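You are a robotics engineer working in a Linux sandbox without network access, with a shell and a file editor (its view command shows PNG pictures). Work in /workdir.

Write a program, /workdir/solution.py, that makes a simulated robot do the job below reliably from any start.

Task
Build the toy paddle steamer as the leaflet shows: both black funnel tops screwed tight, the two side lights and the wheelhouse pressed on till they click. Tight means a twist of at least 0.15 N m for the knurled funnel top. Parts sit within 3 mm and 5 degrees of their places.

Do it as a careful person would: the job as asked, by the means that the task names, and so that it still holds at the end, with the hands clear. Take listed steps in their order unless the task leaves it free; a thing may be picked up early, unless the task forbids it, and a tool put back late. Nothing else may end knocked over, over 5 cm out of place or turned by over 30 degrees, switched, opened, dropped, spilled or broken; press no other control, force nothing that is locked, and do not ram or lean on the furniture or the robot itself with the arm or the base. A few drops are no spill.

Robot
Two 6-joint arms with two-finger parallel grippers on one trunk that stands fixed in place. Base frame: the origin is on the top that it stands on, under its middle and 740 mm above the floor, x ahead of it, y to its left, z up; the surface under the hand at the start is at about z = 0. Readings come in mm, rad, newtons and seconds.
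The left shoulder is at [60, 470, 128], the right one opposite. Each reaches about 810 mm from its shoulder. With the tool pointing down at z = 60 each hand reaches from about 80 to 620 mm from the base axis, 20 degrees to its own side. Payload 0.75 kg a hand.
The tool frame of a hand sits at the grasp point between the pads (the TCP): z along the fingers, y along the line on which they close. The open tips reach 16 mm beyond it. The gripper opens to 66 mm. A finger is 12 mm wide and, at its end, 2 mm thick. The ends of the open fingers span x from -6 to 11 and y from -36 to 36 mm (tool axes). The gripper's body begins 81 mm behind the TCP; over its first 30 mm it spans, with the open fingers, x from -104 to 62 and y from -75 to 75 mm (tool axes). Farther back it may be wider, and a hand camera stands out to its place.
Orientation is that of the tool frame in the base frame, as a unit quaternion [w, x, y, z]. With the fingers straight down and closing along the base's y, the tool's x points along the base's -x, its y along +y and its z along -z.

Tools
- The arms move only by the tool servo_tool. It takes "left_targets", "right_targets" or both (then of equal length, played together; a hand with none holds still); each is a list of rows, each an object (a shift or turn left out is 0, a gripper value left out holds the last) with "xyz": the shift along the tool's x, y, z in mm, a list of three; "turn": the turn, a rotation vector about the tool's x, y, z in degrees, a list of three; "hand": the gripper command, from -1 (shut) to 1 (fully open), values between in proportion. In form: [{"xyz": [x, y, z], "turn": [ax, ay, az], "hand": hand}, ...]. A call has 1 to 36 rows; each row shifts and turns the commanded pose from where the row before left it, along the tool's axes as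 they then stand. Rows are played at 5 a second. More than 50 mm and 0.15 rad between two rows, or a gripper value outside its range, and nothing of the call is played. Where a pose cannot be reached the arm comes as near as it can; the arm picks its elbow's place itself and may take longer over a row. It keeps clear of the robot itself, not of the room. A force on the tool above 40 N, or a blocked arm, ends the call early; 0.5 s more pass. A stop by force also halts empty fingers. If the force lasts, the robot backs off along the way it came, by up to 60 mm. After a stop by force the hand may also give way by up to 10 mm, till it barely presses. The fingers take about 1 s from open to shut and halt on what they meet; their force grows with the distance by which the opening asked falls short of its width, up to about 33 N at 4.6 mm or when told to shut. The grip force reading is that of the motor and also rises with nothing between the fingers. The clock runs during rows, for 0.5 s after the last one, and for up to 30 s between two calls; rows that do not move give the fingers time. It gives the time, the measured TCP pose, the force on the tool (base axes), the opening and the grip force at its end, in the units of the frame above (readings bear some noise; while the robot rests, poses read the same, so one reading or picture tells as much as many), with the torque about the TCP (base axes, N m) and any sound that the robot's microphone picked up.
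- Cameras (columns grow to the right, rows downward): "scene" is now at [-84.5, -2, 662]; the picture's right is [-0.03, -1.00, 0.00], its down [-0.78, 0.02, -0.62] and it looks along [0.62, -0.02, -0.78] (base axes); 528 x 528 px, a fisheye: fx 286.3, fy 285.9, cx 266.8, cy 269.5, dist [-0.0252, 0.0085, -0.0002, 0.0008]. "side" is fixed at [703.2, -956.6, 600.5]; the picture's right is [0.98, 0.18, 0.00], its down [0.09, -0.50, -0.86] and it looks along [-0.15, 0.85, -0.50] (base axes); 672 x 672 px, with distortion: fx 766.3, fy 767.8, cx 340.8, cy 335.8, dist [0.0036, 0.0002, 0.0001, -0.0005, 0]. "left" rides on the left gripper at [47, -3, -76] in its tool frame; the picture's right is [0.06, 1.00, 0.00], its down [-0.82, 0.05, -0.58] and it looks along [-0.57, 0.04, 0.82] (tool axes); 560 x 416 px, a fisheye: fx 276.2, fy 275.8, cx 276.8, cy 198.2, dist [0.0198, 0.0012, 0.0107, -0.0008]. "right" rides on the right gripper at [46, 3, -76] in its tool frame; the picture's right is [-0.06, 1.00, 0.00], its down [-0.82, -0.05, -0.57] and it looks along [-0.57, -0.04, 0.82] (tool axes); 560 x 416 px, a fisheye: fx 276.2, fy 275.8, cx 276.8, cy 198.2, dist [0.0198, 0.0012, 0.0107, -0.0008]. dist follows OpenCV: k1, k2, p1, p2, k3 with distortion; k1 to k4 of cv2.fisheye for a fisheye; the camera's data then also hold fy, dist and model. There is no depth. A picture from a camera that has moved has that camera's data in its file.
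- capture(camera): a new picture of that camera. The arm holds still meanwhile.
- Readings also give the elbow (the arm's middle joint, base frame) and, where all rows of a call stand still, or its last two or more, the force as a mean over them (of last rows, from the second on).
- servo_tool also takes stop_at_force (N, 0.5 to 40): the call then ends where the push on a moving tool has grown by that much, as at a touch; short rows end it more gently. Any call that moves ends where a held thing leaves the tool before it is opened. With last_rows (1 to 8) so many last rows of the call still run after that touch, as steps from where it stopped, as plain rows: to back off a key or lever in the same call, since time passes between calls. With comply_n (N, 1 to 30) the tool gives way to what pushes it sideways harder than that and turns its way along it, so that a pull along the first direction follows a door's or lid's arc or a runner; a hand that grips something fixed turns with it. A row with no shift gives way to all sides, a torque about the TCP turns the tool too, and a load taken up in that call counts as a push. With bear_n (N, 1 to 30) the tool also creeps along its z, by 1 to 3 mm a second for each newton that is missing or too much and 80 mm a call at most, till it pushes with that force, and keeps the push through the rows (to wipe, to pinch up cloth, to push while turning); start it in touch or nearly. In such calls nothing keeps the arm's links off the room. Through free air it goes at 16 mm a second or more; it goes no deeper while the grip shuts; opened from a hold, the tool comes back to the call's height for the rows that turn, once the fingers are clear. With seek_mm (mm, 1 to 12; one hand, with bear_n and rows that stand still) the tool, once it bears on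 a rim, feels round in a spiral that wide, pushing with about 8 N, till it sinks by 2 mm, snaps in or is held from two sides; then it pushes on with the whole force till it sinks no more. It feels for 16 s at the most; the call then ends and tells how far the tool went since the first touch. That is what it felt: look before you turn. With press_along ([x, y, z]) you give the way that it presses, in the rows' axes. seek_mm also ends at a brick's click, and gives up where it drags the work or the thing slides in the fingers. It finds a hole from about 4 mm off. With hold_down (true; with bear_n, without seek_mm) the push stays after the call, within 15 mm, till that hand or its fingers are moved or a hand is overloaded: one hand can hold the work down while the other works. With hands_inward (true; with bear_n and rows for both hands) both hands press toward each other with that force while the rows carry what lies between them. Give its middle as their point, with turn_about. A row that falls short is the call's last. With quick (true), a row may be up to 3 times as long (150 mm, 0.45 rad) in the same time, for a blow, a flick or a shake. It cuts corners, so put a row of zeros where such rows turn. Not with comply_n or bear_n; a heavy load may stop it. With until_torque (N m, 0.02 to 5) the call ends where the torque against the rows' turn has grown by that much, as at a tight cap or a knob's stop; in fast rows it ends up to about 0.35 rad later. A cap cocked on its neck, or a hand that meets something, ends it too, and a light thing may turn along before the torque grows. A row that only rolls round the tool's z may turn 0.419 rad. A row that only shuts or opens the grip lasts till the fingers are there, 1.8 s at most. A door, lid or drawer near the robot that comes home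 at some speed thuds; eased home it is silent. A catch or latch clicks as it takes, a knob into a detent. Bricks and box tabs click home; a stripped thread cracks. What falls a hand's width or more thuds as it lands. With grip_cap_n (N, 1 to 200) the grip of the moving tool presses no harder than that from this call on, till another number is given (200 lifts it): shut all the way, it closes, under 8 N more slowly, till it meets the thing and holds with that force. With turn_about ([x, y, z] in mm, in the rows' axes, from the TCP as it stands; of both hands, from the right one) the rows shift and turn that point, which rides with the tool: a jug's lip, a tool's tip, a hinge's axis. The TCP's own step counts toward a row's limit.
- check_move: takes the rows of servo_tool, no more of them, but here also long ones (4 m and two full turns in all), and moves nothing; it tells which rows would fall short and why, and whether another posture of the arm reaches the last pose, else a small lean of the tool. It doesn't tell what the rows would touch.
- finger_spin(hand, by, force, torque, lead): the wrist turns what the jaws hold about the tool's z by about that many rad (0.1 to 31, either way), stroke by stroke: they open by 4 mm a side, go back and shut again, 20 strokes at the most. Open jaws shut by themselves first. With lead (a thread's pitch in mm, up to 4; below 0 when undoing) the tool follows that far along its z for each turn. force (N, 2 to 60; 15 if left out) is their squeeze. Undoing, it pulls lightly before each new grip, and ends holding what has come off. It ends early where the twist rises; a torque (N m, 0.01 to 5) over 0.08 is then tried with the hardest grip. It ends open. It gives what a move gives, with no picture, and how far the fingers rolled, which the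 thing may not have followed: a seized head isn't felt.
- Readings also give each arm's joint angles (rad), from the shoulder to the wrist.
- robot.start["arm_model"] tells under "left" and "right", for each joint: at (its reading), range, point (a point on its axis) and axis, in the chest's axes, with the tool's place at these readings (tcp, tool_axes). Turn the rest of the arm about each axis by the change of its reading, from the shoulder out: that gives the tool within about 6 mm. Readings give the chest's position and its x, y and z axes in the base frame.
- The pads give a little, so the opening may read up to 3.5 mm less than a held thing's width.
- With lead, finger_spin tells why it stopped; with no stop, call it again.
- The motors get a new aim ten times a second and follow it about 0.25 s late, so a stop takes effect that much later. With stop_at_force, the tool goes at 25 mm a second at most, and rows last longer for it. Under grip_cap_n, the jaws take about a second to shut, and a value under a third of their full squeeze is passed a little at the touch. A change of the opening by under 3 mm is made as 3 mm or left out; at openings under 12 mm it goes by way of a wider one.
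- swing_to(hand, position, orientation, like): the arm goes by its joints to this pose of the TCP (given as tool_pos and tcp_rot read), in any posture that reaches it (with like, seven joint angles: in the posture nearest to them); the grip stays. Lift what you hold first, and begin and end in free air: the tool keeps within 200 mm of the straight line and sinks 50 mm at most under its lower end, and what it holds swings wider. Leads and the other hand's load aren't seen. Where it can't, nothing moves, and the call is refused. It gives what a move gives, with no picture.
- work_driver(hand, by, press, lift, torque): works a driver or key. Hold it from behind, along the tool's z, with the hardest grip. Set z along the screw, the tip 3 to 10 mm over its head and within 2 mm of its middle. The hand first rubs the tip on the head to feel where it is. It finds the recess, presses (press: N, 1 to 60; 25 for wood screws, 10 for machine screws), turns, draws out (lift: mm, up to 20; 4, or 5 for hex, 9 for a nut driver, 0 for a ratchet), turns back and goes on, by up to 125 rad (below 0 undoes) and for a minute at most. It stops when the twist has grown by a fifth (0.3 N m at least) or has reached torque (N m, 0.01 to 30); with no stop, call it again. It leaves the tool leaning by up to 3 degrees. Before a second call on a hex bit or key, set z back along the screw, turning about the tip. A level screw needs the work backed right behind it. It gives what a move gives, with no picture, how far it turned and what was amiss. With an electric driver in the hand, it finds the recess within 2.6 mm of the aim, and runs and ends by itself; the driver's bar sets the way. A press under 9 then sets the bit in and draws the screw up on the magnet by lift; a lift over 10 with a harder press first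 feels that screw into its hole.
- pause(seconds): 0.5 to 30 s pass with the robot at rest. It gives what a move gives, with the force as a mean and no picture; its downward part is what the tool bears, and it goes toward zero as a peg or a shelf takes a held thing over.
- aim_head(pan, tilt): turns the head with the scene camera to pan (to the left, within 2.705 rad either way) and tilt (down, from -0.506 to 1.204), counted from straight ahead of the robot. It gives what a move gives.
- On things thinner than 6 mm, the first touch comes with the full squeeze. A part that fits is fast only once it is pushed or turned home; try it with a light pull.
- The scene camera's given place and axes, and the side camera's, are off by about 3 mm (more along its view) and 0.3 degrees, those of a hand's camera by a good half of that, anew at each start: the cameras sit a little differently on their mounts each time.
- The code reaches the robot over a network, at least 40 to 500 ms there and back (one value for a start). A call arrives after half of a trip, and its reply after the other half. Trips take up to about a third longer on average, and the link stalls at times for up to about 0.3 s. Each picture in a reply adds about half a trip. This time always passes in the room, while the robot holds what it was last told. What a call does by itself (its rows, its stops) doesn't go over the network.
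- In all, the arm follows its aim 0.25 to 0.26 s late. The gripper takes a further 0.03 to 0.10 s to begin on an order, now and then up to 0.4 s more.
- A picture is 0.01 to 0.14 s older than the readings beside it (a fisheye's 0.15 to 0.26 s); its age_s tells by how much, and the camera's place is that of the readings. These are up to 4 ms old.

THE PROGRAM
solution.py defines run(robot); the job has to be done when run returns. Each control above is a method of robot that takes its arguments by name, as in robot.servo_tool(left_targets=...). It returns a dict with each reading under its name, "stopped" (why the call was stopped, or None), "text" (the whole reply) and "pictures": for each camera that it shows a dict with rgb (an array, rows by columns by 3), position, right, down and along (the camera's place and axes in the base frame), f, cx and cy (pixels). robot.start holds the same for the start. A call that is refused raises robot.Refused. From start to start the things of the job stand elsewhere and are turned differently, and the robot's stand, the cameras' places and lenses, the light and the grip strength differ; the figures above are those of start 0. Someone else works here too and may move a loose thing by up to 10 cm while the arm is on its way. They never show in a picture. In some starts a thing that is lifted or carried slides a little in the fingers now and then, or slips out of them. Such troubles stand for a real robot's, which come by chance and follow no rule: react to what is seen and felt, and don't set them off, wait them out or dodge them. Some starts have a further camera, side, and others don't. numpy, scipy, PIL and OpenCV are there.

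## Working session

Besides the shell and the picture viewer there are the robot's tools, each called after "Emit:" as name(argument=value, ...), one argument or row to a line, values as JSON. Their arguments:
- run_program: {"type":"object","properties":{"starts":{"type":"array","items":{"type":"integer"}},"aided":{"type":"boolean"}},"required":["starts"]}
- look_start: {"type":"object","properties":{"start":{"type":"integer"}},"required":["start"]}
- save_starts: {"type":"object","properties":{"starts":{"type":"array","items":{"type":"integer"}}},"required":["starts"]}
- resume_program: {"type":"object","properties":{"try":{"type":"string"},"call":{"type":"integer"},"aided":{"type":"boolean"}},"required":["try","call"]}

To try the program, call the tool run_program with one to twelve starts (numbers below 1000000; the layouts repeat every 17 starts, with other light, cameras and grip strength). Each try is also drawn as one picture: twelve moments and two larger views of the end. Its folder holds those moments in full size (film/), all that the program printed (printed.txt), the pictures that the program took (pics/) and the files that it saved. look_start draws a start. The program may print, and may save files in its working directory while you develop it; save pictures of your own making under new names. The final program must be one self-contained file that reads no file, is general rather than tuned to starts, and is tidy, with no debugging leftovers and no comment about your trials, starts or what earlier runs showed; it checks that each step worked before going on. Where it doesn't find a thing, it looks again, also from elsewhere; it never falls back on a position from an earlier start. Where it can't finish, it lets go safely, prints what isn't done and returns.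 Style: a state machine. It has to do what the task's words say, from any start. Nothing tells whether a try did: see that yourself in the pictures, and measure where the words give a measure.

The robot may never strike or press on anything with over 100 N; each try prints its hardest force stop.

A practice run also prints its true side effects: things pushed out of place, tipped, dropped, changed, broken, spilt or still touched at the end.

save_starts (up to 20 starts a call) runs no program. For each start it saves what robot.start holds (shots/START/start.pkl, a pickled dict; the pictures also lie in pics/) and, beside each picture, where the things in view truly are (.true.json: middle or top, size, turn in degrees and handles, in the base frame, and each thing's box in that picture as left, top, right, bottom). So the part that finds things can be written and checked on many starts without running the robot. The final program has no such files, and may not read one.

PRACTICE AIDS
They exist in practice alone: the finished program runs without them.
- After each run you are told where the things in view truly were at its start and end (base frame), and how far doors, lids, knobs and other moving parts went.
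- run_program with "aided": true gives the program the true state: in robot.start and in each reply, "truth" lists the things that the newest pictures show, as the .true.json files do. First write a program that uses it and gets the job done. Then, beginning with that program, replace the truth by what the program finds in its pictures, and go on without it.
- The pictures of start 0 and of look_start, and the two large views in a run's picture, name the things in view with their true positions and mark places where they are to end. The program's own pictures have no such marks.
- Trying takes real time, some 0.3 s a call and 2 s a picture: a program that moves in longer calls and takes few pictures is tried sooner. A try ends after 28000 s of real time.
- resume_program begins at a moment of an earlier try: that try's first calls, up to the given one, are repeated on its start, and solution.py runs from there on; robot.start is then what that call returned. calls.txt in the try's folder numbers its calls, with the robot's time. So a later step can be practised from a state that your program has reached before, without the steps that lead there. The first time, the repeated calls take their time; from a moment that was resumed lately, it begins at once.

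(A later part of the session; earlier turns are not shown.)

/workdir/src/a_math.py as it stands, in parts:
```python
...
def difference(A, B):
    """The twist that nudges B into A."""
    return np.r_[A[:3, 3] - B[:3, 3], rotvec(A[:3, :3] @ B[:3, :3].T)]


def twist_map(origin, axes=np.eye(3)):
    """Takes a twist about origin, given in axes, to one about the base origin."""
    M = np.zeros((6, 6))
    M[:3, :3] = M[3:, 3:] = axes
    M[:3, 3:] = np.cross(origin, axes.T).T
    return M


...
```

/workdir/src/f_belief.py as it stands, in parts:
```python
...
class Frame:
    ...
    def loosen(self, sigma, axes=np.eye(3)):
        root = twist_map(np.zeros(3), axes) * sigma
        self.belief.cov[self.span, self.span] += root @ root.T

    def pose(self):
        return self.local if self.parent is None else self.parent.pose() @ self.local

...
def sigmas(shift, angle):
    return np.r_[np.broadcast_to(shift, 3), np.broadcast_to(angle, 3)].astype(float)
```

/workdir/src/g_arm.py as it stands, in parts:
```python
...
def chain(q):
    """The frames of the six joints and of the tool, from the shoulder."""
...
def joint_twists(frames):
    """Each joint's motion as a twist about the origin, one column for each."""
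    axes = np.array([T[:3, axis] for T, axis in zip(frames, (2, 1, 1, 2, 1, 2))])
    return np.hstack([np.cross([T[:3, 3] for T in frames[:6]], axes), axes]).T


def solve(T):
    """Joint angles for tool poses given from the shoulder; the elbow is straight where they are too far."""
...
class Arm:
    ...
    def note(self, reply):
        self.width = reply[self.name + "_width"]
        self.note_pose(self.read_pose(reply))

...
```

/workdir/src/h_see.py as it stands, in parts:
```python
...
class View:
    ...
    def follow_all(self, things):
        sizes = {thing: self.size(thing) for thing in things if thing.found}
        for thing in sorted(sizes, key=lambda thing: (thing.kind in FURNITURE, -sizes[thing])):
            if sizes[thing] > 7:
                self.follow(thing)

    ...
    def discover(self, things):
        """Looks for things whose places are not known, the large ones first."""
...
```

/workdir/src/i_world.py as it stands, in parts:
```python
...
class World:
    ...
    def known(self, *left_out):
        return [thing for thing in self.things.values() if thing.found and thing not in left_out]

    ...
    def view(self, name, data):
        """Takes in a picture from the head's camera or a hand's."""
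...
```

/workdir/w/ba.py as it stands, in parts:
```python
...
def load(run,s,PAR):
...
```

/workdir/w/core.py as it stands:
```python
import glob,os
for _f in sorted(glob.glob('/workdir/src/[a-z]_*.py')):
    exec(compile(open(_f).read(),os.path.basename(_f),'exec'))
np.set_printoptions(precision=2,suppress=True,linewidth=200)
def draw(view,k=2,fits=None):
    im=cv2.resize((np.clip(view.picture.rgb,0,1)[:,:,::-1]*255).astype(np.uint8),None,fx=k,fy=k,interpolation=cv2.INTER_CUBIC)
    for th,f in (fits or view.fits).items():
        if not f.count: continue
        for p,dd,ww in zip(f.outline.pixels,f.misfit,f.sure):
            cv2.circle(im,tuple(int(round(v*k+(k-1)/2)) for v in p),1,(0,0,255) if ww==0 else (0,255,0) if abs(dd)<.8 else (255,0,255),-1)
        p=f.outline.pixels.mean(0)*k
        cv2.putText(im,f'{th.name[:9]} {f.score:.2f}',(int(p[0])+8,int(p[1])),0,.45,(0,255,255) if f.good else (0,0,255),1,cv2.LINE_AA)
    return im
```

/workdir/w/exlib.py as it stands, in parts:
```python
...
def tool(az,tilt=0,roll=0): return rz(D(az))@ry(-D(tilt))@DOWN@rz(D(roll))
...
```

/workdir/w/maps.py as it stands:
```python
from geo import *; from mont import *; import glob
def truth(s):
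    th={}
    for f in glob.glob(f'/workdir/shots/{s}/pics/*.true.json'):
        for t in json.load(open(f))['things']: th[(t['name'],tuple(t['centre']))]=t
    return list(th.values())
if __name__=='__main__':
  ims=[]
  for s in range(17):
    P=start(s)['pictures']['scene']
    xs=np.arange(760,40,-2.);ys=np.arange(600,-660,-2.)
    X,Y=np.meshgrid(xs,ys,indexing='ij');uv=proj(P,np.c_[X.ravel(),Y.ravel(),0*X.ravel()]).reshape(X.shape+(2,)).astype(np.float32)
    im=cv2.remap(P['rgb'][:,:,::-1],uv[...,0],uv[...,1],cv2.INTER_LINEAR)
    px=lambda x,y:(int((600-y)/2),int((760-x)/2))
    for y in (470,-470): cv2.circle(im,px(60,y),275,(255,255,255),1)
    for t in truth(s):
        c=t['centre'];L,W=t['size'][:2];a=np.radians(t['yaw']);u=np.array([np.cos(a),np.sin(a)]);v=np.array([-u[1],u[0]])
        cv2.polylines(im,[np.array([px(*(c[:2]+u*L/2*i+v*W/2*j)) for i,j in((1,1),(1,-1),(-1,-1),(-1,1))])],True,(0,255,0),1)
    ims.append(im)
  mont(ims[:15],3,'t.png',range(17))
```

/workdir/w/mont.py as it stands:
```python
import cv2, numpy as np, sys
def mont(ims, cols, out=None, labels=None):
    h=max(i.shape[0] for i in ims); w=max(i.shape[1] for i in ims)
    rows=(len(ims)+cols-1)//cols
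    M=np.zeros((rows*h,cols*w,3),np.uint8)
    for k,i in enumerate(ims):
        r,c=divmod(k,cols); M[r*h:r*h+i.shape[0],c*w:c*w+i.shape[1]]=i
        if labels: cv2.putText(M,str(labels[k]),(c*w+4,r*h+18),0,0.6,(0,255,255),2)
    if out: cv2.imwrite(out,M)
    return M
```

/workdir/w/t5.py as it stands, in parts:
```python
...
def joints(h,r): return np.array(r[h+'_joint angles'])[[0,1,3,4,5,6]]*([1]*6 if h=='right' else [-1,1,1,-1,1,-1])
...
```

```bash
cd /workdir/w; cat > s7.py <<'EOF'
from core import *
import pickle,time,sys
from maps import truth
from mont import mont
s=int(sys.argv[1])
L=pickle.load(open(f'../runs/004_start{s}/log.pkl','rb'))
n=0
for l in L[1:]:
    if l[0]!='capture':
        r=l[2]
        print('  ',l[0],round(r['t'],1),np.array(r['left_joint angles']),np.array(r['right_joint angles']),r['stopped'])
    else:
        c=l[1]['camera']
        if c!='scene':
            print('cap',n,c,l[2]['pictures'][c].get('age_s'));n+=1
EOF
python s7.py 6 | head -60; python s3.py 6 v
```

```text
   servo_tool 1.8 [ 0.05 -0.15  0.    1.66  0.01  1.48 -0.  ] [ 0.06 -0.16  0.    1.66 -0.01  1.48  0.  ] None
   aim_head 3.0 [ 0.05 -0.15  0.    1.66  0.01  1.48 -0.01] [ 0.06 -0.16  0.    1.67 -0.01  1.47  0.  ] None
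   servo_tool 4.6 [0.39 0.33 0.   1.14 0.01 1.51 0.  ] [ 0.14  0.2   0.    1.36 -0.02  1.42  0.01] None
cap 0 left 0.226
cap 1 right 0.221
   servo_tool 6.4 [0.74 0.25 0.   1.51 0.   1.4  0.  ] [ 0.32  0.19  0.    1.58 -0.02  1.39  0.01] None
cap 2 left 0.22
cap 3 right 0.238
   servo_tool 9.1 [ 0.24  0.34  0.    1.41  0.01  1.4  -0.01] [ 0.32  0.21  0.    1.69 -0.02  1.23  1.22] None
cap 4 left 0.247
cap 5 right 0.232
   servo_tool 10.5 [ 0.48  0.59  0.    1.03  0.01  1.53 -0.  ] [ 0.14  0.48  0.    1.28 -0.02  1.38  1.23] None
cap 6 left 0.24
cap 7 right 0.225
   servo_tool 11.8 [ 0.29  0.57  0.    1.11  0.01  1.31 -0.01] [ 0.09  0.68  0.    0.96 -0.01  1.35  1.22] None
cap 8 left 0.243
cap 9 right 0.238
   servo_tool 14.3 [ 0.38  0.59  0.    1.06  0.01  1.33 -0.  ] [ 0.09  0.68  0.    0.95 -0.01  1.35  0.01] None
cap 10 left 0.249
cap 11 right 0.233
   servo_tool 15.6 [ 0.37  0.78  0.    0.76  0.01  1.31 -0.  ] [ 0.3   0.75  0.    0.86 -0.01  1.29  0.  ] None
cap 12 left 0.242
cap 13 right 0.226
   servo_tool 17.3 [ 0.28  0.23  0.    1.55  0.01  1.37 -0.  ] [ 0.36  0.59  0.    1.17 -0.02  1.33  0.  ] None
cap 14 left 0.226
cap 15 right 0.234
   servo_tool 18.9 [ 0.29  0.07  0.    1.56  0.01  1.37 -0.01] [ 0.31  0.07  0.    1.55 -0.02  1.37  0.  ] None
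   servo_tool 20.9 [ 0.84  0.33  0.    1.15  0.    1.15 -0.  ] [ 0.31  0.07  0.    1.55 -0.02  1.37  0.  ] None
cap 16 left 0.231
   servo_tool 21.9 [ 0.84  0.58  0.    0.94  0.    1.12 -0.  ] [ 0.31  0.07  0.    1.55 -0.02  1.37  0.  ] None
cap 17 left 0.243
   servo_tool 23.3 [ 0.99  0.54  0.    1.12 -0.45  0.94  0.74] [ 0.31  0.07  0.    1.55 -0.02  1.37  0.  ] None
cap 18 left 0.233
   servo_tool 25.5 [ 0.7   0.53  0.    1.14  0.45  0.93 -0.74] [ 0.31  0.06  0.    1.55 -0.02  1.37  0.  ] None
cap 19 left 0.248
   servo_tool 27.9 [ 0.3   0.07  0.    1.55  0.01  1.36 -0.01] [ 0.31  0.06  0.    1.55 -0.02  1.37  0.  ] None
   servo_tool 29.9 [ 0.3   0.07  0.    1.55  0.01  1.36 -0.01] [ 0.81  0.25  0.    1.31 -0.02  1.09  0.01] None
cap 20 right 0.21
   servo_tool 30.9 [ 0.3   0.07  0.    1.55  0.01  1.36 -0.01] [ 0.82  0.48  0.    1.13 -0.02  1.04  0.01] None
cap 21 right 0.222
   servo_tool 32.3 [ 0.3   0.07  0.    1.55  0.01  1.36 -0.01] [ 0.66  0.46  0.    1.28  0.44  0.89 -0.77] None
cap 22 right 0.212
   servo_tool 34.3 [ 0.3   0.06  0.    1.55  0.01  1.36 -0.01] [ 0.96  0.45  0.    1.29 -0.49  0.89  0.79] None
cap 23 right 0.227
   servo_tool 36.8 [ 0.3   0.06  0.    1.55  0.01  1.36 -0.01] [ 0.31  0.07  0.    1.55 -0.02  1.36  0.01] None
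0 [-0.39  0.33  1.14 -0.01  1.51 -0.  ] [ 10.82  -6.71   0.24  54.98  13.46 -11.28] [15.18 16.06 22.62 12.08 16.31 15.96] 0.05 0.09 2.07 [0.92 0.9  0.9 ] hull:0.77 small t:0.52 captain:0.76 wheelho:0.71 red lig:0.89 green l:0.76 sailor:0.66 life ri:0.80 aft top:0.95 fore to:0.82
FLIP 1 deck
2 [-0.74  0.25  1.51 -0.    1.4  -0.  ] [ 26.2   34.27 -30.15  45.93   3.57  34.8 ] [12.09 12.4  17.23  5.55 11.94  8.69] 0.03 0.15 0.70 [0.96 0.93 0.9 ] hull:0.75 wheelho:0.64 cabin:0.69 paddle :0.39! captain:0.80 fore to:0.94 boiler:0.23! life ri:0.71 small t:0.45 aft fun:0.86 fore fu:0.87
4 [-0.24  0.34  1.41 -0.01  1.4   0.  ] [ 22.01  24.04 -30.19  39.31  17.09  29.13] [11.1  10.82 10.36  4.86  9.11  6.43] 0.03 0.10 0.23 [0.93 0.91 0.91] wheelho:0.65 aft top:0.61 aft fun:0.28! captain:0.02! life ri:0.05! red lig:0.46! green l:0.03! small t:0.62 mast:0.80
6 [-0.48  0.59  1.03 -0.01  1.53  0.  ] [ 45.04  47.96 -27.59  25.86   2.13  53.39] [10.74  9.11  8.98  4.5   8.57  5.62] 0.03 0.14 0.02 [1.03 1.   0.99] hull:0.76 wheelho:0.66 aft top:0.93 fore to:0.89 captain:0.75 life ri:0.83 sailor:0.67 red lig:0.79 green l:0.81 small t:0.63
LOST 8
8 [-0.29  0.57  1.11 -0.01  1.31  0.  ] [ 45.18  47.91 -27.52  25.87   2.08  53.42] [10.71  9.11  8.98  4.5   8.57  5.61] 0.04 0.09 0.00 [0.98 0.97 0.96] aft top:0.00! life ri:0.00! fore to:0.00! sailor:0.00! red lig:0.00! green l:0.00! small t:0.14!
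LOST 10
10 [-0.38  0.59  1.06 -0.01  1.33  0.  ] [ 43.58  47.37 -27.39  27.19   3.05  50.94] [10.7   9.09  8.97  4.48  8.56  5.59] 0.03 0.09 0.00 [0.97 0.96 0.96] hull:0.00! aft top:0.05! life ri:0.00! fore to:0.04! wheelho:0.00! sailor:0.00! red lig:0.00! green l:0.00! small t:0.65
LOST 12
12 [-0.37  0.78  0.76 -0.01  1.31  0.  ] [ 43.    47.52 -27.56  27.19   3.26  50.9 ] [10.69  9.09  8.97  4.48  8.56  5.59] 0.02 0.07 0.00 [0.97 0.97 0.97] hull:0.00! sailor:0.00! fore to:0.00! green l:0.00! small t:0.02!
LOST 14
14 [-0.28  0.23  1.56 -0.01  1.37  0.  ] [ 43.6   47.16 -27.26  27.21   3.18  50.94] [10.69  9.09  8.97  4.48  8.56  5.59] 0.03 0.13 0.00 [1.   0.98 0.97] mast:0.00! aft fun:0.00! fore fu:0.00! wheelho:0.00! captain:0.00! life ri:0.07! sailor:0.00! red lig:0.00! small t:0.15!
16 [-0.84  0.34  1.15 -0.    1.14  0.  ] [ 35.1   17.76 -42.79  28.41  40.8   32.61] [10.49  8.72  8.54  4.33  8.07  4.92] 0.02 0.11 0.02 [1.02 0.99 0.99] hull:0.74 deck:0.37! cabin:0.77 paddle :0.38! big tra:0.48 small t:0.38!
LOST 17
17 [-0.84  0.58  0.94 -0.    1.12  0.  ] [ 35.1   17.76 -42.79  28.41  40.8   32.61] [10.49  8.72  8.54  4.33  8.07  4.92] 0.03 0.10 0.00 [0.95 0.92 0.92] hull:0.01! deck:0.00! cabin:0.35! paddle :0.02! big tra:0.00!
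LOST 18
18 [-0.99  0.54  1.12  0.45  0.94 -0.74] [ 35.1   17.76 -42.79  28.41  40.8   32.61] [10.49  8.72  8.54  4.33  8.07  4.92] 0.02 0.17 0.00 [1.07 1.03 1.03] hull:0.01! deck:0.02! roof:0.01! paddle :0.00! boiler:0.00! sailor:0.01! fore to:0.00! big tra:0.05! small t:0.41!
LOST 19
19 [-0.7   0.54  1.14 -0.45  0.93  0.75] [ 26.66  17.96 -64.14  38.59  72.97  21.94] [10.39  8.71  7.44  3.45  5.54  4.23] 0.02 0.12 0.09 [0.98 0.94 0.92] hull:0.09! deck:0.41 paddle :0.05! cabin:0.56 roof:0.37! boiler:0.13! big tra:0.45
LOST 21
hull [ 6.5  2.7 -0.3] 0.2 0 | boiler [ 4.4  0.4 -0.3] 0.1 0 | paddle wheel [ 4.1  0.4 -0.3] 90.9 90 | deck [ 4.3 -0.1  0.5] 0.7 1 | cabin [ 4.3  0.3 -0.4] 0.1 0 | roof [4.1 0.4 0.1] 0.5 0 | green light [ 5.5  1.  -0.2] 89.5 90 | red light [ 6.   1.6 -0.2] 90.0 90 | aft funnel [ 5.5  4.1 -0.5] 0.4 0 | fore funnel [ 5.5  4.5 -0.3] 0.4 0 | aft top [ 6.5  3.3 -0.5] 0.6 0 | fore top [5.3 3.  0.5] 0.9 0 | sailor [ 5.2  2.5 -0.1] 0.3 0 | captain [ 7.4  3.7 -0.7] 0.2 0 | life ring [ 6.2  2.4 -0.8] 0.2 0 | ['first bin', 'second bin']
[(2, 'paddle wheel'), (4, 'captain'), (4, 'life ring'), (4, 'green light'), (8, 'aft top'), (8, 'life ring'), (8, 'fore top'), (8, 'sailor'), (8, 'red light'), (10, 'hull'), (10, 'aft top'), (10, 'life ring'), (10, 'fore top'), (10, 'wheelhouse'), (10, 'red light'), (10, 'green light'), (12, 'hull'), (12, 'sailor'), (12, 'green light'), (14, 'mast'), (14, 'aft funnel'), (14, 'fore funnel'), (14, 'wheelhouse'), (14, 'captain'), (14, 'life ring'), (14, 'sailor'), (16, 'deck'), (16, 'paddle wheel'), (17, 'hull'), (17, 'deck'), (17, 'cabin'), (17, 'paddle wheel'), (18, 'hull'), (18, 'deck'), (18, 'roof'), (18, 'boiler'), (18, 'sailor'), (19, 'hull'), (19, 'paddle wheel'), (19, 'roof'), (19, 'boiler'), (21, 'hull'), (21, 'fore funnel'),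 (21, 'aft funnel'), (21, 'wheelhouse'), (21, 'sailor'), (22, 'mast'), (22, 'wheelhouse'), (22, 'sailor'), (22, 'captain'), (23, 'paddle wheel')] 8.76319146156311
```

```bash
cd /workdir/w; cat exlib.py maps.py mont.py; cat ../solution.py | head -120
```

```text
import numpy as np, pickle, time
from scipy.spatial.transform import Rotation as Rot
np.set_printoptions(precision=2,suppress=True,linewidth=200)
def q2R(q): return Rot.from_quat([q[1],q[2],q[3],q[0]]).as_matrix()
def rx(a): c,s=np.cos(a),np.sin(a); return np.array([[1,0,0],[0,c,-s],[0,s,c]])
def ry(a): c,s=np.cos(a),np.sin(a); return np.array([[c,0,s],[0,1,0],[-s,0,c]])
def rz(a): c,s=np.cos(a),np.sin(a); return np.array([[c,-s,0],[s,c,0],[0,0,1]])
D=np.radians
DOWN=np.diag([-1.,1,-1])
SH={'left':np.array([60,470,128.]),'right':np.array([60,-470,128.])}
LO=np.array([-3.05,-1.81,0.035,-3.05,-1.83,-3.05])+.05;HI=np.array([3.05,1.22,3.1,3.05,2.199,3.05])-.05
def fk(h,a):
    R=rz(a[0])@ry(a[1]);p=SH[h]+R@[59.5,0,300];R=R@ry(a[2]);p=p+R@[0,0,300]
    R=R@rz(a[3])@ry(a[4])@rz(a[5]);return p+R[:,2]*199.8,R
def ik(h,p,R):
    w=p-R[:,2]*199.8-SH[h];a1=np.arctan2(w[1],w[0]);r=np.hypot(w[0],w[1]);d=np.linalg.norm(w)
    L1=np.hypot(59.5,300);b=np.arctan2(59.5,300);c=(d*d-L1*L1-9e4)/(600*L1)
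    if abs(c)>1: return None
    e=np.arccos(c);a2=np.arctan2(r,w[2])-np.arctan2(300*np.sin(e),L1+300*np.cos(e))-b;a3=e+b
    M=(rz(a1)@ry(a2+a3)).T@R
    return np.array([a1,a2,a3,np.arctan2(M[1,2],M[0,2]),np.arccos(M[2,2]),np.arctan2(M[2,1],-M[2,0])])
def ok(a): return a is not None and (a>LO).all() and (a<HI).all()
def tool(az,tilt=0,roll=0): return rz(D(az))@ry(-D(tilt))@DOWN@rz(D(roll))
def azim(h,p): return np.degrees(np.arctan2(p[1]-SH[h][1],p[0]-SH[h][0]))
class Ex:
    def __init__(s,robot):
        s.robot=robot;s.log=[('start',{},robot.start,{})];s.last=robot.start
        s.cmd={h:s.pose(h) for h in SH}
    def call(s,name,**k):
        r=getattr(s.robot,name)(**k);s.log.append((name,k,r,dict(s.cmd)))
        if 'right_tool_pos' in r: s.last=r
        if r.get('stopped') or 'out of reach' in r['text']: print('!!',name,r.get('stopped'),[l for l in r['text'].split('\n') if 'reach' in l])
        return r
    def pose(s,h): return np.array(s.last[h+'_tool_pos']),q2R(s.last[h+'_tcp_rot'])
    def play(s,h,poses,hand=None,**k):
        rows=[];p0,R0=s.cmd[h]
        for p,R in poses:
            rows.append({'xyz':(R0.T@(p-p0)).tolist(),'turn':np.degrees(Rot.from_matrix(R0.T@R).as_rotvec()).tolist()});p0,R0=p,R
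            if hand is not None: rows[-1]['hand']=hand
        s.cmd[h]=(p0,R0)
        for i in range(0,len(rows),36): r=s.call('servo_tool',**{h+'_targets':rows[i:i+36]},**k)
        return r
    def goj(s,h,p,R,**k):
        a0=ik(h,*s.cmd[h]);a1=ik(h,np.array(p,float),R)
        if not ok(a1): print('unreachable',h,p,a1);return None
        for n in range(1,100):
            P=[fk(h,a0+(a1-a0)*i/n) for i in range(n+1)]
            if all(np.linalg.norm(x[0]-y[0])<45 and Rot.from_matrix(x[1].T@y[1]).magnitude()<.14 for x,y in zip(P,P[1:])): break
        return s.play(h,P[1:],**k)
    def gol(s,h,p,R=None,step=40,**k):
        p0,R0=s.cmd[h];p=np.array(p,float);R=R0 if R is None else R
        rv=Rot.from_matrix(R0.T@R).as_rotvec()
        n=int(max(1,np.ceil(np.linalg.norm(p-p0)/step),np.ceil(np.linalg.norm(rv)/0.14)))
        if not ok(ik(h,p,R)): print('unreachable',h,p);return None
        return s.play(h,[(p0+(p-p0)*i/n,R0@Rot.from_rotvec(rv*i/n).as_matrix()) for i in range(1,n+1)],**k)
    def cap(s,c): return s.call('capture',camera=c)
    def save(s): pickle.dump(s.log,open('log.pkl','wb'))
def go2(e,T):
    T={h:t for h,t in T.items() if t is not None}
    A={h:(ik(h,*e.cmd[h]),ik(h,*t)) for h,t in T.items()}
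    for n in range(1,100):
        PP={h:[fk(h,a0+(a1-a0)*i/n) for i in range(n+1)] for h,(a0,a1) in A.items()}
        if all(np.linalg.norm(x[0]-y[0])<48 and Rot.from_matrix(x[1].T@y[1]).magnitude()<.145 for P in PP.values() for x,y in zip(P,P[1:])): break
    rows={}
    for h,P in PP.items():
        rows[h]=[{'xyz':(a[1].T@(b[0]-a[0])).tolist(),'turn':np.degrees(Rot.from_matrix(a[1].T@b[1]).as_rotvec()).tolist()} for a,b in zip(P,P[1:])]
        e.cmd[h]=P[-1]
    for i in range(0,n,36): e.call('servo_tool',**{h+'_targets':r[i:i+36] for h,r in rows.items()})
def view(h,c,dist,tilt,daz=0,roll=0):
    c=np.array(c,float)
    for t in range(int(tilt),60,4):
        R=tool(azim(h,c)+daz,t,roll);p=c-dist*R[:,2];a=ik(h,p,R)
        if ok(a) and a[2]>0.5: return p,R
from geo import *; from mont import *; import glob
def truth(s):
    th={}
    for f in glob.glob(f'/workdir/shots/{s}/pics/*.true.json'):
        for t in json.load(open(f))['things']: th[(t['name'],tuple(t['centre']))]=t
    return list(th.values())
if __name__=='__main__':
  ims=[]
  for s in range(17):
    P=start(s)['pictures']['scene']
    xs=np.arange(760,40,-2.);ys=np.arange(600,-660,-2.)
    X,Y=np.meshgrid(xs,ys,indexing='ij');uv=proj(P,np.c_[X.ravel(),Y.ravel(),0*X.ravel()]).reshape(X.shape+(2,)).astype(np.float32)
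    im=cv2.remap(P['rgb'][:,:,::-1],uv[...,0],uv[...,1],cv2.INTER_LINEAR)
    px=lambda x,y:(int((600-y)/2),int((760-x)/2))
    for y in (470,-470): cv2.circle(im,px(60,y),275,(255,255,255),1)
    for t in truth(s):
        c=t['centre'];L,W=t['size'][:2];a=np.radians(t['yaw']);u=np.array([np.cos(a),np.sin(a)]);v=np.array([-u[1],u[0]])
        cv2.polylines(im,[np.array([px(*(c[:2]+u*L/2*i+v*W/2*j)) for i,j in((1,1),(1,-1),(-1,-1),(-1,1))])],True,(0,255,0),1)
    ims.append(im)
  mont(ims[:15],3,'t.png',range(17))
import cv2, numpy as np, sys
def mont(ims, cols, out=None, labels=None):
    h=max(i.shape[0] for i in ims); w=max(i.shape[1] for i in ims)
    rows=(len(ims)+cols-1)//cols
    M=np.zeros((rows*h,cols*w,3),np.uint8)
    for k,i in enumerate(ims):
        r,c=divmod(k,cols); M[r*h:r*h+i.shape[0],c*w:c*w+i.shape[1]]=i
        if labels: cv2.putText(M,str(labels[k]),(c*w+4,r*h+18),0,0.6,(0,255,255),2)
    if out: cv2.imwrite(out,M)
    return M
import numpy as np, pickle, time
from scipy.spatial.transform import Rotation as Rot
np.set_printoptions(precision=2,suppress=True,linewidth=200)
def q2R(q): return Rot.from_quat([q[1],q[2],q[3],q[0]]).as_matrix()
def rx(a): c,s=np.cos(a),np.sin(a); return np.array([[1,0,0],[0,c,-s],[0,s,c]])
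def ry(a): c,s=np.cos(a),np.sin(a); return np.array([[c,0,s],[0,1,0],[-s,0,c]])
def rz(a): c,s=np.cos(a),np.sin(a); return np.array([[c,-s,0],[s,c,0],[0,0,1]])
D=np.radians
DOWN=np.diag([-1.,1,-1])
SH={'left':np.array([60,470,128.]),'right':np.array([60,-470,128.])}
LO=np.array([-3.05,-1.81,0.035,-3.05,-1.83,-3.05])+.05;HI=np.array([3.05,1.22,3.1,3.05,2.199,3.05])-.05
def fk(h,a):
    R=rz(a[0])@ry(a[1]);p=SH[h]+R@[59.5,0,300];R=R@ry(a[2]);p=p+R@[0,0,300]
    R=R@rz(a[3])@ry(a[4])@rz(a[5]);return p+R[:,2]*199.8,R
def ik(h,p,R):
    w=p-R[:,2]*199.8-SH[h];a1=np.arctan2(w[1],w[0]);r=np.hypot(w[0],w[1]);d=np.linalg.norm(w)
    L1=np.hypot(59.5,300);b=np.arctan2(59.5,300);c=(d*d-L1*L1-9e4)/(600*L1)
    if abs(c)>1: return None
    e=np.arccos(c);a2=np.arctan2(r,w[2])-np.arctan2(300*np.sin(e),L1+300*np.cos(e))-b;a3=e+b
    M=(rz(a1)@ry(a2+a3)).T@R
    return np.array([a1,a2,a3,np.arctan2(M[1,2],M[0,2]),np.arccos(M[2,2]),np.arctan2(M[2,1],-M[2,0])])
def ok(a): return a is not None and (a>LO).all() and (a<HI).all()
def tool(az,tilt=0,roll=0): return rz(D(az))@ry(-D(tilt))@DOWN@rz(D(roll))
def azim(h,p): return np.degrees(np.arctan2(p[1]-SH[h][1],p[0]-SH[h][0]))
class Ex:
    def __init__(s,robot):
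        s.robot=robot;s.log=[('start',{},robot.start,{})];s.last=robot.start
        s.cmd={h:s.pose(h) for h in SH}
    def call(s,name,**k):
        r=getattr(s.robot,name)(**k);s.log.append((name,k,r,dict(s.cmd)))
        if 'right_tool_pos' in r: s.last=r
        if r.get('stopped') or 'out of reach' in r['text']: print('!!',name,r.get('stopped'),[l for l in r['text'].split('\n') if 'reach' in l])
        return r
    def pose(s,h): return np.array(s.last[h+'_tool_pos']),q2R(s.last[h+'_tcp_rot'])
    def play(s,h,poses,hand=None,**k):
        rows=[];p0,R0=s.cmd[h]
        for p,R in poses:
            rows.append({'xyz':(R0.T@(p-p0)).tolist(),'turn':np.degrees(Rot.from_matrix(R0.T@R).as_rotvec()).tolist()});p0,R0=p,R
            if hand is not None: rows[-1]['hand']=hand
        s.cmd[h]=(p0,R0)
        for i in range(0,len(rows),36): r=s.call('servo_tool',**{h+'_targets':rows[i:i+36]},**k)
        return r
    def goj(s,h,p,R,**k):
        a0=ik(h,*s.cmd[h]);a1=ik(h,np.array(p,float),R)
        if not ok(a1): print('unreachable',h,p,a1);return None
        for n in range(1,100):
            P=[fk(h,a0+(a1-a0)*i/n) for i in range(n+1)]
            if all(np.linalg.norm(x[0]-y[0])<45 and Rot.from_matrix(x[1].T@y[1]).magnitude()<.14 for x,y in zip(P,P[1:])): break
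        return s.play(h,P[1:],**k)
    def gol(s,h,p,R=None,step=40,**k):
        p0,R0=s.cmd[h];p=np.array(p,float);R=R0 if R is None else R
        rv=Rot.from_matrix(R0.T@R).as_rotvec()
        n=int(max(1,np.ceil(np.linalg.norm(p-p0)/step),np.ceil(np.linalg.norm(rv)/0.14)))
        if not ok(ik(h,p,R)): print('unreachable',h,p);return None
        return s.play(h,[(p0+(p-p0)*i/n,R0@Rot.from_rotvec(rv*i/n).as_matrix()) for i in range(1,n+1)],**k)
    def cap(s,c): return s.call('capture',camera=c)
    def save(s): pickle.dump(s.log,open('log.pkl','wb'))
def go2(e,T):
    T={h:t for h,t in T.items() if t is not None}
    A={h:(ik(h,*e.cmd[h]),ik(h,*t)) for h,t in T.items()}
    for n in range(1,100):
        PP={h:[fk(h,a0+(a1-a0)*i/n) for i in range(n+1)] for h,(a0,a1) in A.items()}
        if all(np.linalg.norm(x[0]-y[0])<48 and Rot.from_matrix(x[1].T@y[1]).magnitude()<.145 for P in PP.values() for x,y in zip(P,P[1:])): break
    rows={}
    for h,P in PP.items():
        rows[h]=[{'xyz':(a[1].T@(b[0]-a[0])).tolist(),'turn':np.degrees(Rot.from_matrix(a[1].T@b[1]).as_rotvec()).tolist()} for a,b in zip(P,P[1:])]
        e.cmd[h]=P[-1]
    for i in range(0,n,36): e.call('servo_tool',**{h+'_targets':r[i:i+36] for h,r in rows.items()})
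def view(h,c,dist,tilt,daz=0,roll=0):
    c=np.array(c,float)
    for t in range(int(tilt),60,4):
        R=tool(azim(h,c)+daz,t,roll);p=c-dist*R[:,2];a=ik(h,p,R)
        if ok(a) and a[2]>0.5: return p,R
def run(robot):
    e=Ex(robot);h='right';rng=np.random.default_rng(1)
    go2(e,{'left':((330,560,200),tool(10,0)),'right':((340,-450,220),tool(0,0))})
    def sync(h):
        p,R=e.cmd[h];q=Rot.from_matrix(R).as_quat()
        r=e.call('swing_to',hand=h,position=list(map(float,p)),orientation=[float(q[i]) for i in (3,0,1,2)],like=e.last[h+'_joint angles']);print(r['t'],r['text'][:150].replace('\n','|'))
    print(e.last['t']);sync('right');sync('left')
    e.cap('left');print({k:v for k,v in e.log[-1][2]['pictures']['left'].items() if k!='rgb'})
    e.call('servo_tool',right_targets=[{'hand':-1}]*3,left_targets=[{'hand':-1}]*3)
    for i in range(14):
        T={}
        for hh,sg in (('left',1),('right',-1)):
            r=rng.uniform(300,640);az=rng.uniform(-30,20)*sg;p=SH[hh]*[1,1,0]+[r*np.cos(D(az)),r*np.sin(D(az)),rng.uniform(170,230)]
            T[hh]=view(hh,p,0,rng.uniform(0,25),rng.uniform(-20,20),rng.uniform(-40,40))
        go2(e,T)
        for s in (1,-1):
            go2(e,{hh:fk(hh,ik(hh,*e.cmd[hh])+s*np.array([.05,.05,-.05,.05,.05,.05])) for hh in SH})
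    h='left'
    for p,R in (((330,470,60),tool(0,0)),((330,470,60),tool(0,35)),((330,470,60),tool(0,0,0)@rx(D(25)))):
        e.goj(h,(330,470,150),R);e.gol(h,p)
        for z in list(range(20,-21,-5))+[-10,0,10,30,60]:
            e.play(h,[(np.array([330,470,z]),R)]*3)
    e.goj(h,(330,470,150),tool(0,0));e.gol(h,(330,470,14))
    for f in (5,15,28): print(e.call('servo_tool',left_targets=[{}]*10,bear_n=f)['text'][:330].replace('\n','|'))
    e.call('servo_tool',left_targets=[{}]*3)
    e.call('servo_tool',left_targets=[{'xyz':[0,0,-30]}]*3)
    e.save()
```

```bash
cd /workdir/w; python - <<'EOF'
from maps import truth
for t in truth(6): print({k:v for k,v in t.items() if k!='box'})
EOF
cat > s8.py <<'EOF'
from core import *
import core
import pickle,time,sys
from maps import truth
from mont import mont
s=int(sys.argv[1]);side=sys.argv[2]
L=pickle.load(open(f'../runs/004_start{s}/log.pkl','rb'));w=World(L[0][2]);ims=[];n=0
core.WANDER[:]=sigmas(5,0.035)
for l in L:
    if l[0]=='capture' and l[1]['camera']=='scene' or l[0]=='start':
        v=w.view('scene',l[2]['pictures']['scene']);v.discover([w.things[n] for n in('hull','big tray','small tray','easel')])
    elif l[0]!='capture':
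        for a in w.arms: a.note(l[2])
for a in w.arms:
    c=w.belief.cov;c[a.joints.span]=0;c[:,a.joints.span]=0;c[a.base.span]=0;c[:,a.base.span]=0
prev={}
for l in L[1:]:
    if l[0]!='capture':
        for a in w.arms: a.note(l[2])
        continue
    c=l[1]['camera']
    if c=='scene': continue
    a=w.arms[c=='right']
    v=w.view(c,l[2]['pictures'][c]);a.tool.loosen(sigmas(5,0.035))
    v.follow_all([t for t in w.known() if t.kind not in(EASEL,BIN)])
    v.follow_all([t for t in w.known() if t.kind not in(EASEL,BIN)])
    v.discover([t for t in w.things.values() if not t.found and t.kind not in(EASEL,BIN)])
    d=difference(a.tool.local,np.eye(4))
    J=joint_twists([a.base.local@T for T in chain(a.q)]);dq=np.linalg.solve(J,twist_map(a.joints.pose()[:3,3],a.joints.pose()[:3,:3])@d)
    if c==side:print(n,a.q,'d',d[:3],d[3:]*1000,'dq',(dq*1000).round(),sum(map(v.saw,v.fits)),sum(map(v.missed,v.fits)))
    ims.append(draw(v));n+=1
pickle.dump(ims,open('/tmp/ims.pkl','wb'))
EOF
python s8.py 6 left; python s8.py 6 right; python s8.py 0 left
```

```text
{'name': 'steamer hull', 'centre': [492.0, -16.0, 68.0], 'size': [318.0, 100.0, 135.0], 'yaw': 11.0, 'tilt': 0, 'foot_top_z': [0.0, 135.0]}
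{'name': 'toy boiler', 'centre': [552.0, -280.0, 25.0], 'size': [28.0, 28.0, 41.0], 'yaw': 86.0, 'tilt': 0, 'foot_top_z': [4.0, 45.0]}
{'name': 'paddle wheel', 'centre': [647.0, -288.0, 27.0], 'size': [47.0, 47.0, 82.0], 'yaw': 86.0, 'tilt': 90, 'foot_top_z': [4.0, 51.0]}
{'name': 'steamer deck', 'centre': [444.0, -343.0, 27.0], 'size': [240.0, 58.0, 28.0], 'yaw': -99.0, 'tilt': 1, 'foot_top_z': [12.0, 42.0]}
{'name': 'steamer cabin', 'centre': [638.0, -420.0, 21.0], 'size': [134.0, 46.0, 34.0], 'yaw': 86.0, 'tilt': 0, 'foot_top_z': [4.0, 38.0]}
{'name': 'cabin roof', 'centre': [544.0, -403.0, 21.0], 'size': [146.0, 56.0, 18.0], 'yaw': 86.0, 'tilt': 0, 'foot_top_z': [12.0, 30.0]}
{'name': 'steamer funnel', 'centre': [370.0, 184.0, 20.0], 'size': [24.0, 23.0, 40.0], 'yaw': -175.0, 'tilt': 0, 'foot_top_z': [0.0, 40.0]}
{'name': 'steamer funnel', 'centre': [379.0, 254.0, 20.0], 'size': [24.0, 23.0, 40.0], 'yaw': -125.0, 'tilt': 0, 'foot_top_z': [0.0, 40.0]}
{'name': 'life ring', 'centre': [595.0, 309.0, 9.0], 'size': [35.0, 33.0, 9.0], 'yaw': -180.0, 'tilt': 0, 'foot_top_z': [4.0, 13.0]}
{'name': 'flag mast', 'centre': [458.0, 357.0, 54.0], 'size': [18.0, 18.0, 100.0], 'yaw': 90.0, 'tilt': 0, 'foot_top_z': [4.0, 104.0]}
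{'name': 'toy captain', 'centre': [500.0, 364.0, 23.0], 'size': [19.0, 19.0, 38.0], 'yaw': -122.0, 'tilt': 0, 'foot_top_z': [4.0, 42.0]}
{'name': 'toy sailor', 'centre': [590.0, 210.0, 23.0], 'size': [19.0, 19.0, 38.0], 'yaw': -167.0, 'tilt': 0, 'foot_top_z': [4.0, 42.0]}
{'name': 'knurled funnel top', 'centre': [519.0, 233.0, 12.0], 'size': [29.0, 29.0, 16.0], 'yaw': 90.0, 'tilt': 0, 'foot_top_z': [4.0, 20.0]}
{'name': 'knurled funnel top', 'centre': [546.0, 174.0, 8.0], 'size': [29.0, 29.0, 16.0], 'yaw': 29.0, 'tilt': 0, 'foot_top_z': [0.0, 16.0]}
{'name': 'red side light', 'centre': [587.0, 258.0, 12.0], 'size': [16.0, 16.0, 23.0], 'yaw': -3.0, 'tilt': 90, 'foot_top_z': [4.0, 20.0]}
{'name': 'green side light', 'centre': [665.0, 236.0, 12.0], 'size': [16.0, 16.0, 23.0], 'yaw': 86.0, 'tilt': 90, 'foot_top_z': [2.0, 21.0]}
0 [-0.39  0.33  1.14 -0.01  1.51 -0.  ] d [ 2.07 11.4  -3.87] [-55.06   5.26 -16.5 ] dq [  1.  -5.  -5.  55.  15. -19.] 10 0
2 [-0.74  0.25  1.51 -0.    1.4  -0.  ] d [-5.09  6.02 -0.44] [-45.93  11.79   6.56] dq [ -7.  25. -37.  46.  24.  -9.] 9 1
4 [-0.24  0.34  1.41 -0.01  1.4   0.  ] d [-1.84  2.11  1.47] [-47.69   8.66  11.11] dq [-17.  13. -15.  48.  10. -14.] 7 0
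6 [-0.48  0.59  1.03 -0.01  1.53  0.  ] d [ 3.54 15.24 -0.89] [-52.41   7.83 -24.59] dq [  9.  -9.  12.  53.   4. -18.] 10 0
8 [-0.29  0.57  1.11 -0.01  1.31  0.  ] d [  1.64 -11.8    0.86] [-43.33  24.18  32.35] dq [-40.  13. -22.  51.  33. -21.] 8 0
10 [-0.38  0.59  1.06 -0.01  1.33  0.  ] d [-0.58  2.16  0.55] [-50.91   6.21   6.57] dq [-16.   8. -13.  55.  11. -22.] 9 0
12 [-0.37  0.78  0.76 -0.01  1.31  0.  ] d [ 3.97 -2.04 -1.15] [-46.01  22.64  12.93] dq [-20.   1.  -7.  54.  28. -21.] 5 0
14 [-0.28  0.23  1.56 -0.01  1.37  0.  ] d [-13.11  -1.64  -0.45] [-52.41  -5.68  13.79] dq [-29.  39. -57.  53.  12. -26.] 9 0
16 [-0.84  0.34  1.15 -0.    1.14  0.  ] d [ 6.77 13.85  0.96] [-53.05  27.08  -3.86] dq [  7.  -3.  10.  54.  20. -20.] 4 3
17 [-0.84  0.58  0.94 -0.    1.12  0.  ] d [  3.11  -0.42 -11.51] [-39.92   9.23  18.48] dq [-16. -30.  20.  53.  19. -19.] 5 1
18 [-0.99  0.54  1.12  0.45  0.94 -0.74] d [-1.81 -0.31  0.78] [-15.94   5.54  39.23] dq [ -3.  17. -32.   7.  30.  39.] 8 0
19 [-0.7   0.54  1.14 -0.45  0.93  0.75] d [ 3.35 -1.75  5.54] [-20.14  36.31  21.16] dq [-17.  10. -11.  59.   6. -27.] 5 2
1 [ 0.14  0.2   1.36 -0.02  1.42  0.01] d [-1.89 -1.21 -1.06] [20.78  0.85 10.36] dq [  7.   7. -14. -22.   8.  21.] 7 0
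3 [ 0.32  0.19  1.58 -0.02  1.39  0.01] d [-3.8  -0.25 -0.27] [22.88  0.97  7.07] dq [ 11.  13. -19. -23.   7.  22.] 7 0
5 [ 0.32  0.21  1.69 -0.02  1.24  1.23] d [-2.12  2.17  0.19] [  0.61 -24.29   2.23] dq [  8.   4.  -5. -24.  -7.  19.] 6 0
7 [ 0.14  0.48  1.28 -0.02  1.38  1.23] d [ 0.37 -1.51  0.11] [  2.44 -21.62   1.35] dq [  8.  -9.  16. -22. -11.  14.] 4 0
9 [ 0.09  0.68  0.96 -0.01  1.34  1.23] d [ 0.7  -0.62 -0.34] [  7.75 -12.05   0.43] dq [  6.  -1.   1. -15.   3.  10.] 3 0
11 [ 0.09  0.68  0.96 -0.01  1.34  0.01] d [-2.78 -0.07  0.14] [14.88 -2.76 15.76] dq [  5.  11. -20. -16.   6.  25.] 3 0
13 [ 0.3   0.75  0.86 -0.01  1.29  0.  ] d [-0.31 -3.35 -0.01] [15.95  5.18  7.36] dq [ -0.   7. -14. -16.  12.  12.] 4 0
15 [ 0.36  0.59  1.17 -0.02  1.33  0.  ] d [-4.13 -0.7   0.06] [18.69 -6.6   1.01] dq [  6.  11. -19. -20.   2.  12.] 6 1
20 [ 0.81  0.25  1.31 -0.02  1.09  0.01] d [ 4.44 -7.57  1.46] [19.54  9.12  9.47] dq [ -9.  -6.  17. -18.  -2.  10.] 9 0
21 [ 0.82  0.48  1.13 -0.02  1.03  0.01] d [ 3.77  0.39 -8.74] [13.19  0.2  -6.9 ] dq [  6. -31.  32. -19.  -0.   9.] 7 0
22 [ 0.66  0.46  1.28  0.45  0.89 -0.77] d [1.85 2.69 3.99] [12.99 22.03 -2.02] dq [ 14.   4.  -1. -39.  -2.  33.] 6 3
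23 [ 0.96  0.45  1.29 -0.5   0.88  0.79] d [ 2.87 -1.05  3.36] [-14.6   10.34 -27.73] dq [ -9.  -2.  13.  23. -17. -45.] 9 0
0 [-0.41  0.33  1.16  0.02  1.5  -0.01] d [ 0.34  2.22 -1.56] [ 39.01  -7.62 -12.42] dq [ 22.  -8.   7. -42.  -8.  12.] 11 0
2 [-0.54  0.38  1.3   0.02  1.47 -0.01] d [ 1.34  2.01 -2.33] [ 41.9  -16.75 -19.34] dq [ 22. -18.  20. -42. -19.   7.] 11 0
4 [-0.6   0.6   1.01  0.02  1.56 -0.01] d [3.24 1.56 0.74] [ 36.84 -18.2  -15.2 ] dq [ 17. -31.  55. -36. -43.   2.] 9 0
6 [-0.38  0.76  0.77  0.02  1.42 -0.  ] d [ 2.49  2.61 -0.86] [ 38.99 -15.68 -18.5 ] dq [ 19. -34.  63. -43. -45.   6.] 5 0
8 [-0.42  0.59  1.1   0.02  1.31 -0.  ] d [ 0.63  1.35 -1.2 ] [ 34.84 -15.36 -23.56] dq [ 16. -16.  25. -38. -25.   2.] 9 0
10 [-0.2   0.59  1.08  0.02  1.32 -0.01] d [-0.24  3.26 -2.18] [ 39.71 -15.56 -22.18] dq [ 22. -14.  18. -44. -20.  10.] 7 0
12 [-0.22  0.48  1.27  0.02  1.25 -0.01] d [-0.83  2.42 -2.1 ] [ 35.38 -17.71 -27.31] dq [ 19. -12.  14. -40. -20.   5.] 7 0
14 [-0.28  0.24  1.55  0.02  1.37 -0.01] d [-1.21  0.92 -2.71] [ 37.35 -20.33 -23.61] dq [ 20. -11.   6. -38. -16.   4.] 11 0
16 [-0.82  0.47  0.99  0.02  1.19 -0.  ] d [ 4.27 -1.39 -1.2 ] [ 25.27 -16.46 -27.66] dq [  8. -34.  64. -31. -46. -10.] 4 2
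17 [-0.82  0.75  0.7   0.02  1.21 -0.  ] d [ 3.73 -0.22 -2.4 ] [ 25.78 -18.63 -26.18] dq [  9. -53. 102. -32. -68.  -8.] 4 1
18 [-0.96  0.68  0.94  0.45  1.01 -0.7 ] d [5.32 0.75 0.61] [ 28.39   6.28 -29.65] dq [  7. -28.  59. -26. -44. -21.] 6 2
19 [-0.68  0.66  0.96 -0.4   1.    0.69] d [ 0.32  3.51 -4.2 ] [ -4.88 -35.84 -34.53] dq [ 13. -27.  52. -36. -49.   3.] 5 1
```

```bash
cd /workdir/w; python - <<'EOF'
import pickle,numpy as np
for s in (0,3,6,9):
    L=pickle.load(open(f'../runs/004_start{s}/log.pkl','rb'))
    print(s,open(f'../runs/004_start{s}/calls.txt').read().split('\n')[3:9])
    print([ (l[0][:3],l[2].get('t'),len(l[1].get('left_targets',[]))) for l in L[4:11]])
print(L[5][2].keys(), L[5][2]['text'][:300])
EOF
```

```text
0 ['4 5.9 s servo_tool', '5 6.2 s capture', '6 6.4 s capture', '7 7.8 s servo_tool', '8 8.0 s capture', '9 8.3 s capture']
[('ser', 5.9, 5), ('cap', None, 0), ('cap', None, 0), ('ser', 7.8, 3), ('cap', None, 0), ('cap', None, 0), ('ser', 10.9, 9)]
3 ['4 6.1 s servo_tool', '5 6.2 s capture', '6 6.5 s capture', '7 8.0 s servo_tool', '8 8.2 s capture', '9 8.4 s capture']
[('ser', 6.1, 5), ('cap', None, 0), ('cap', None, 0), ('ser', 8.0, 4), ('cap', None, 0), ('cap', None, 0), ('ser', 11.0, 9)]
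6 ['4 4.6 s servo_tool', '5 4.6 s capture', '6 4.7 s capture', '7 6.4 s servo_tool', '8 6.4 s capture', '9 6.5 s capture']
[('ser', 4.6, 5), ('cap', None, 0), ('cap', None, 0), ('ser', 6.4, 5), ('cap', None, 0), ('cap', None, 0), ('ser', 9.1, 9)]
9 ['4 5.1 s servo_tool', '5 5.4 s capture', '6 5.8 s capture', '7 7.6 s servo_tool', '8 7.9 s capture', '9 8.3 s capture']
[('ser', 5.1, 5), ('cap', None, 0), ('cap', None, 0), ('ser', 7.6, 4), ('cap', None, 0), ('cap', None, 0), ('ser', 11.0, 9)]
dict_keys(['stopped', 'text', 'taken', 'truth', 'pictures']) taken
```

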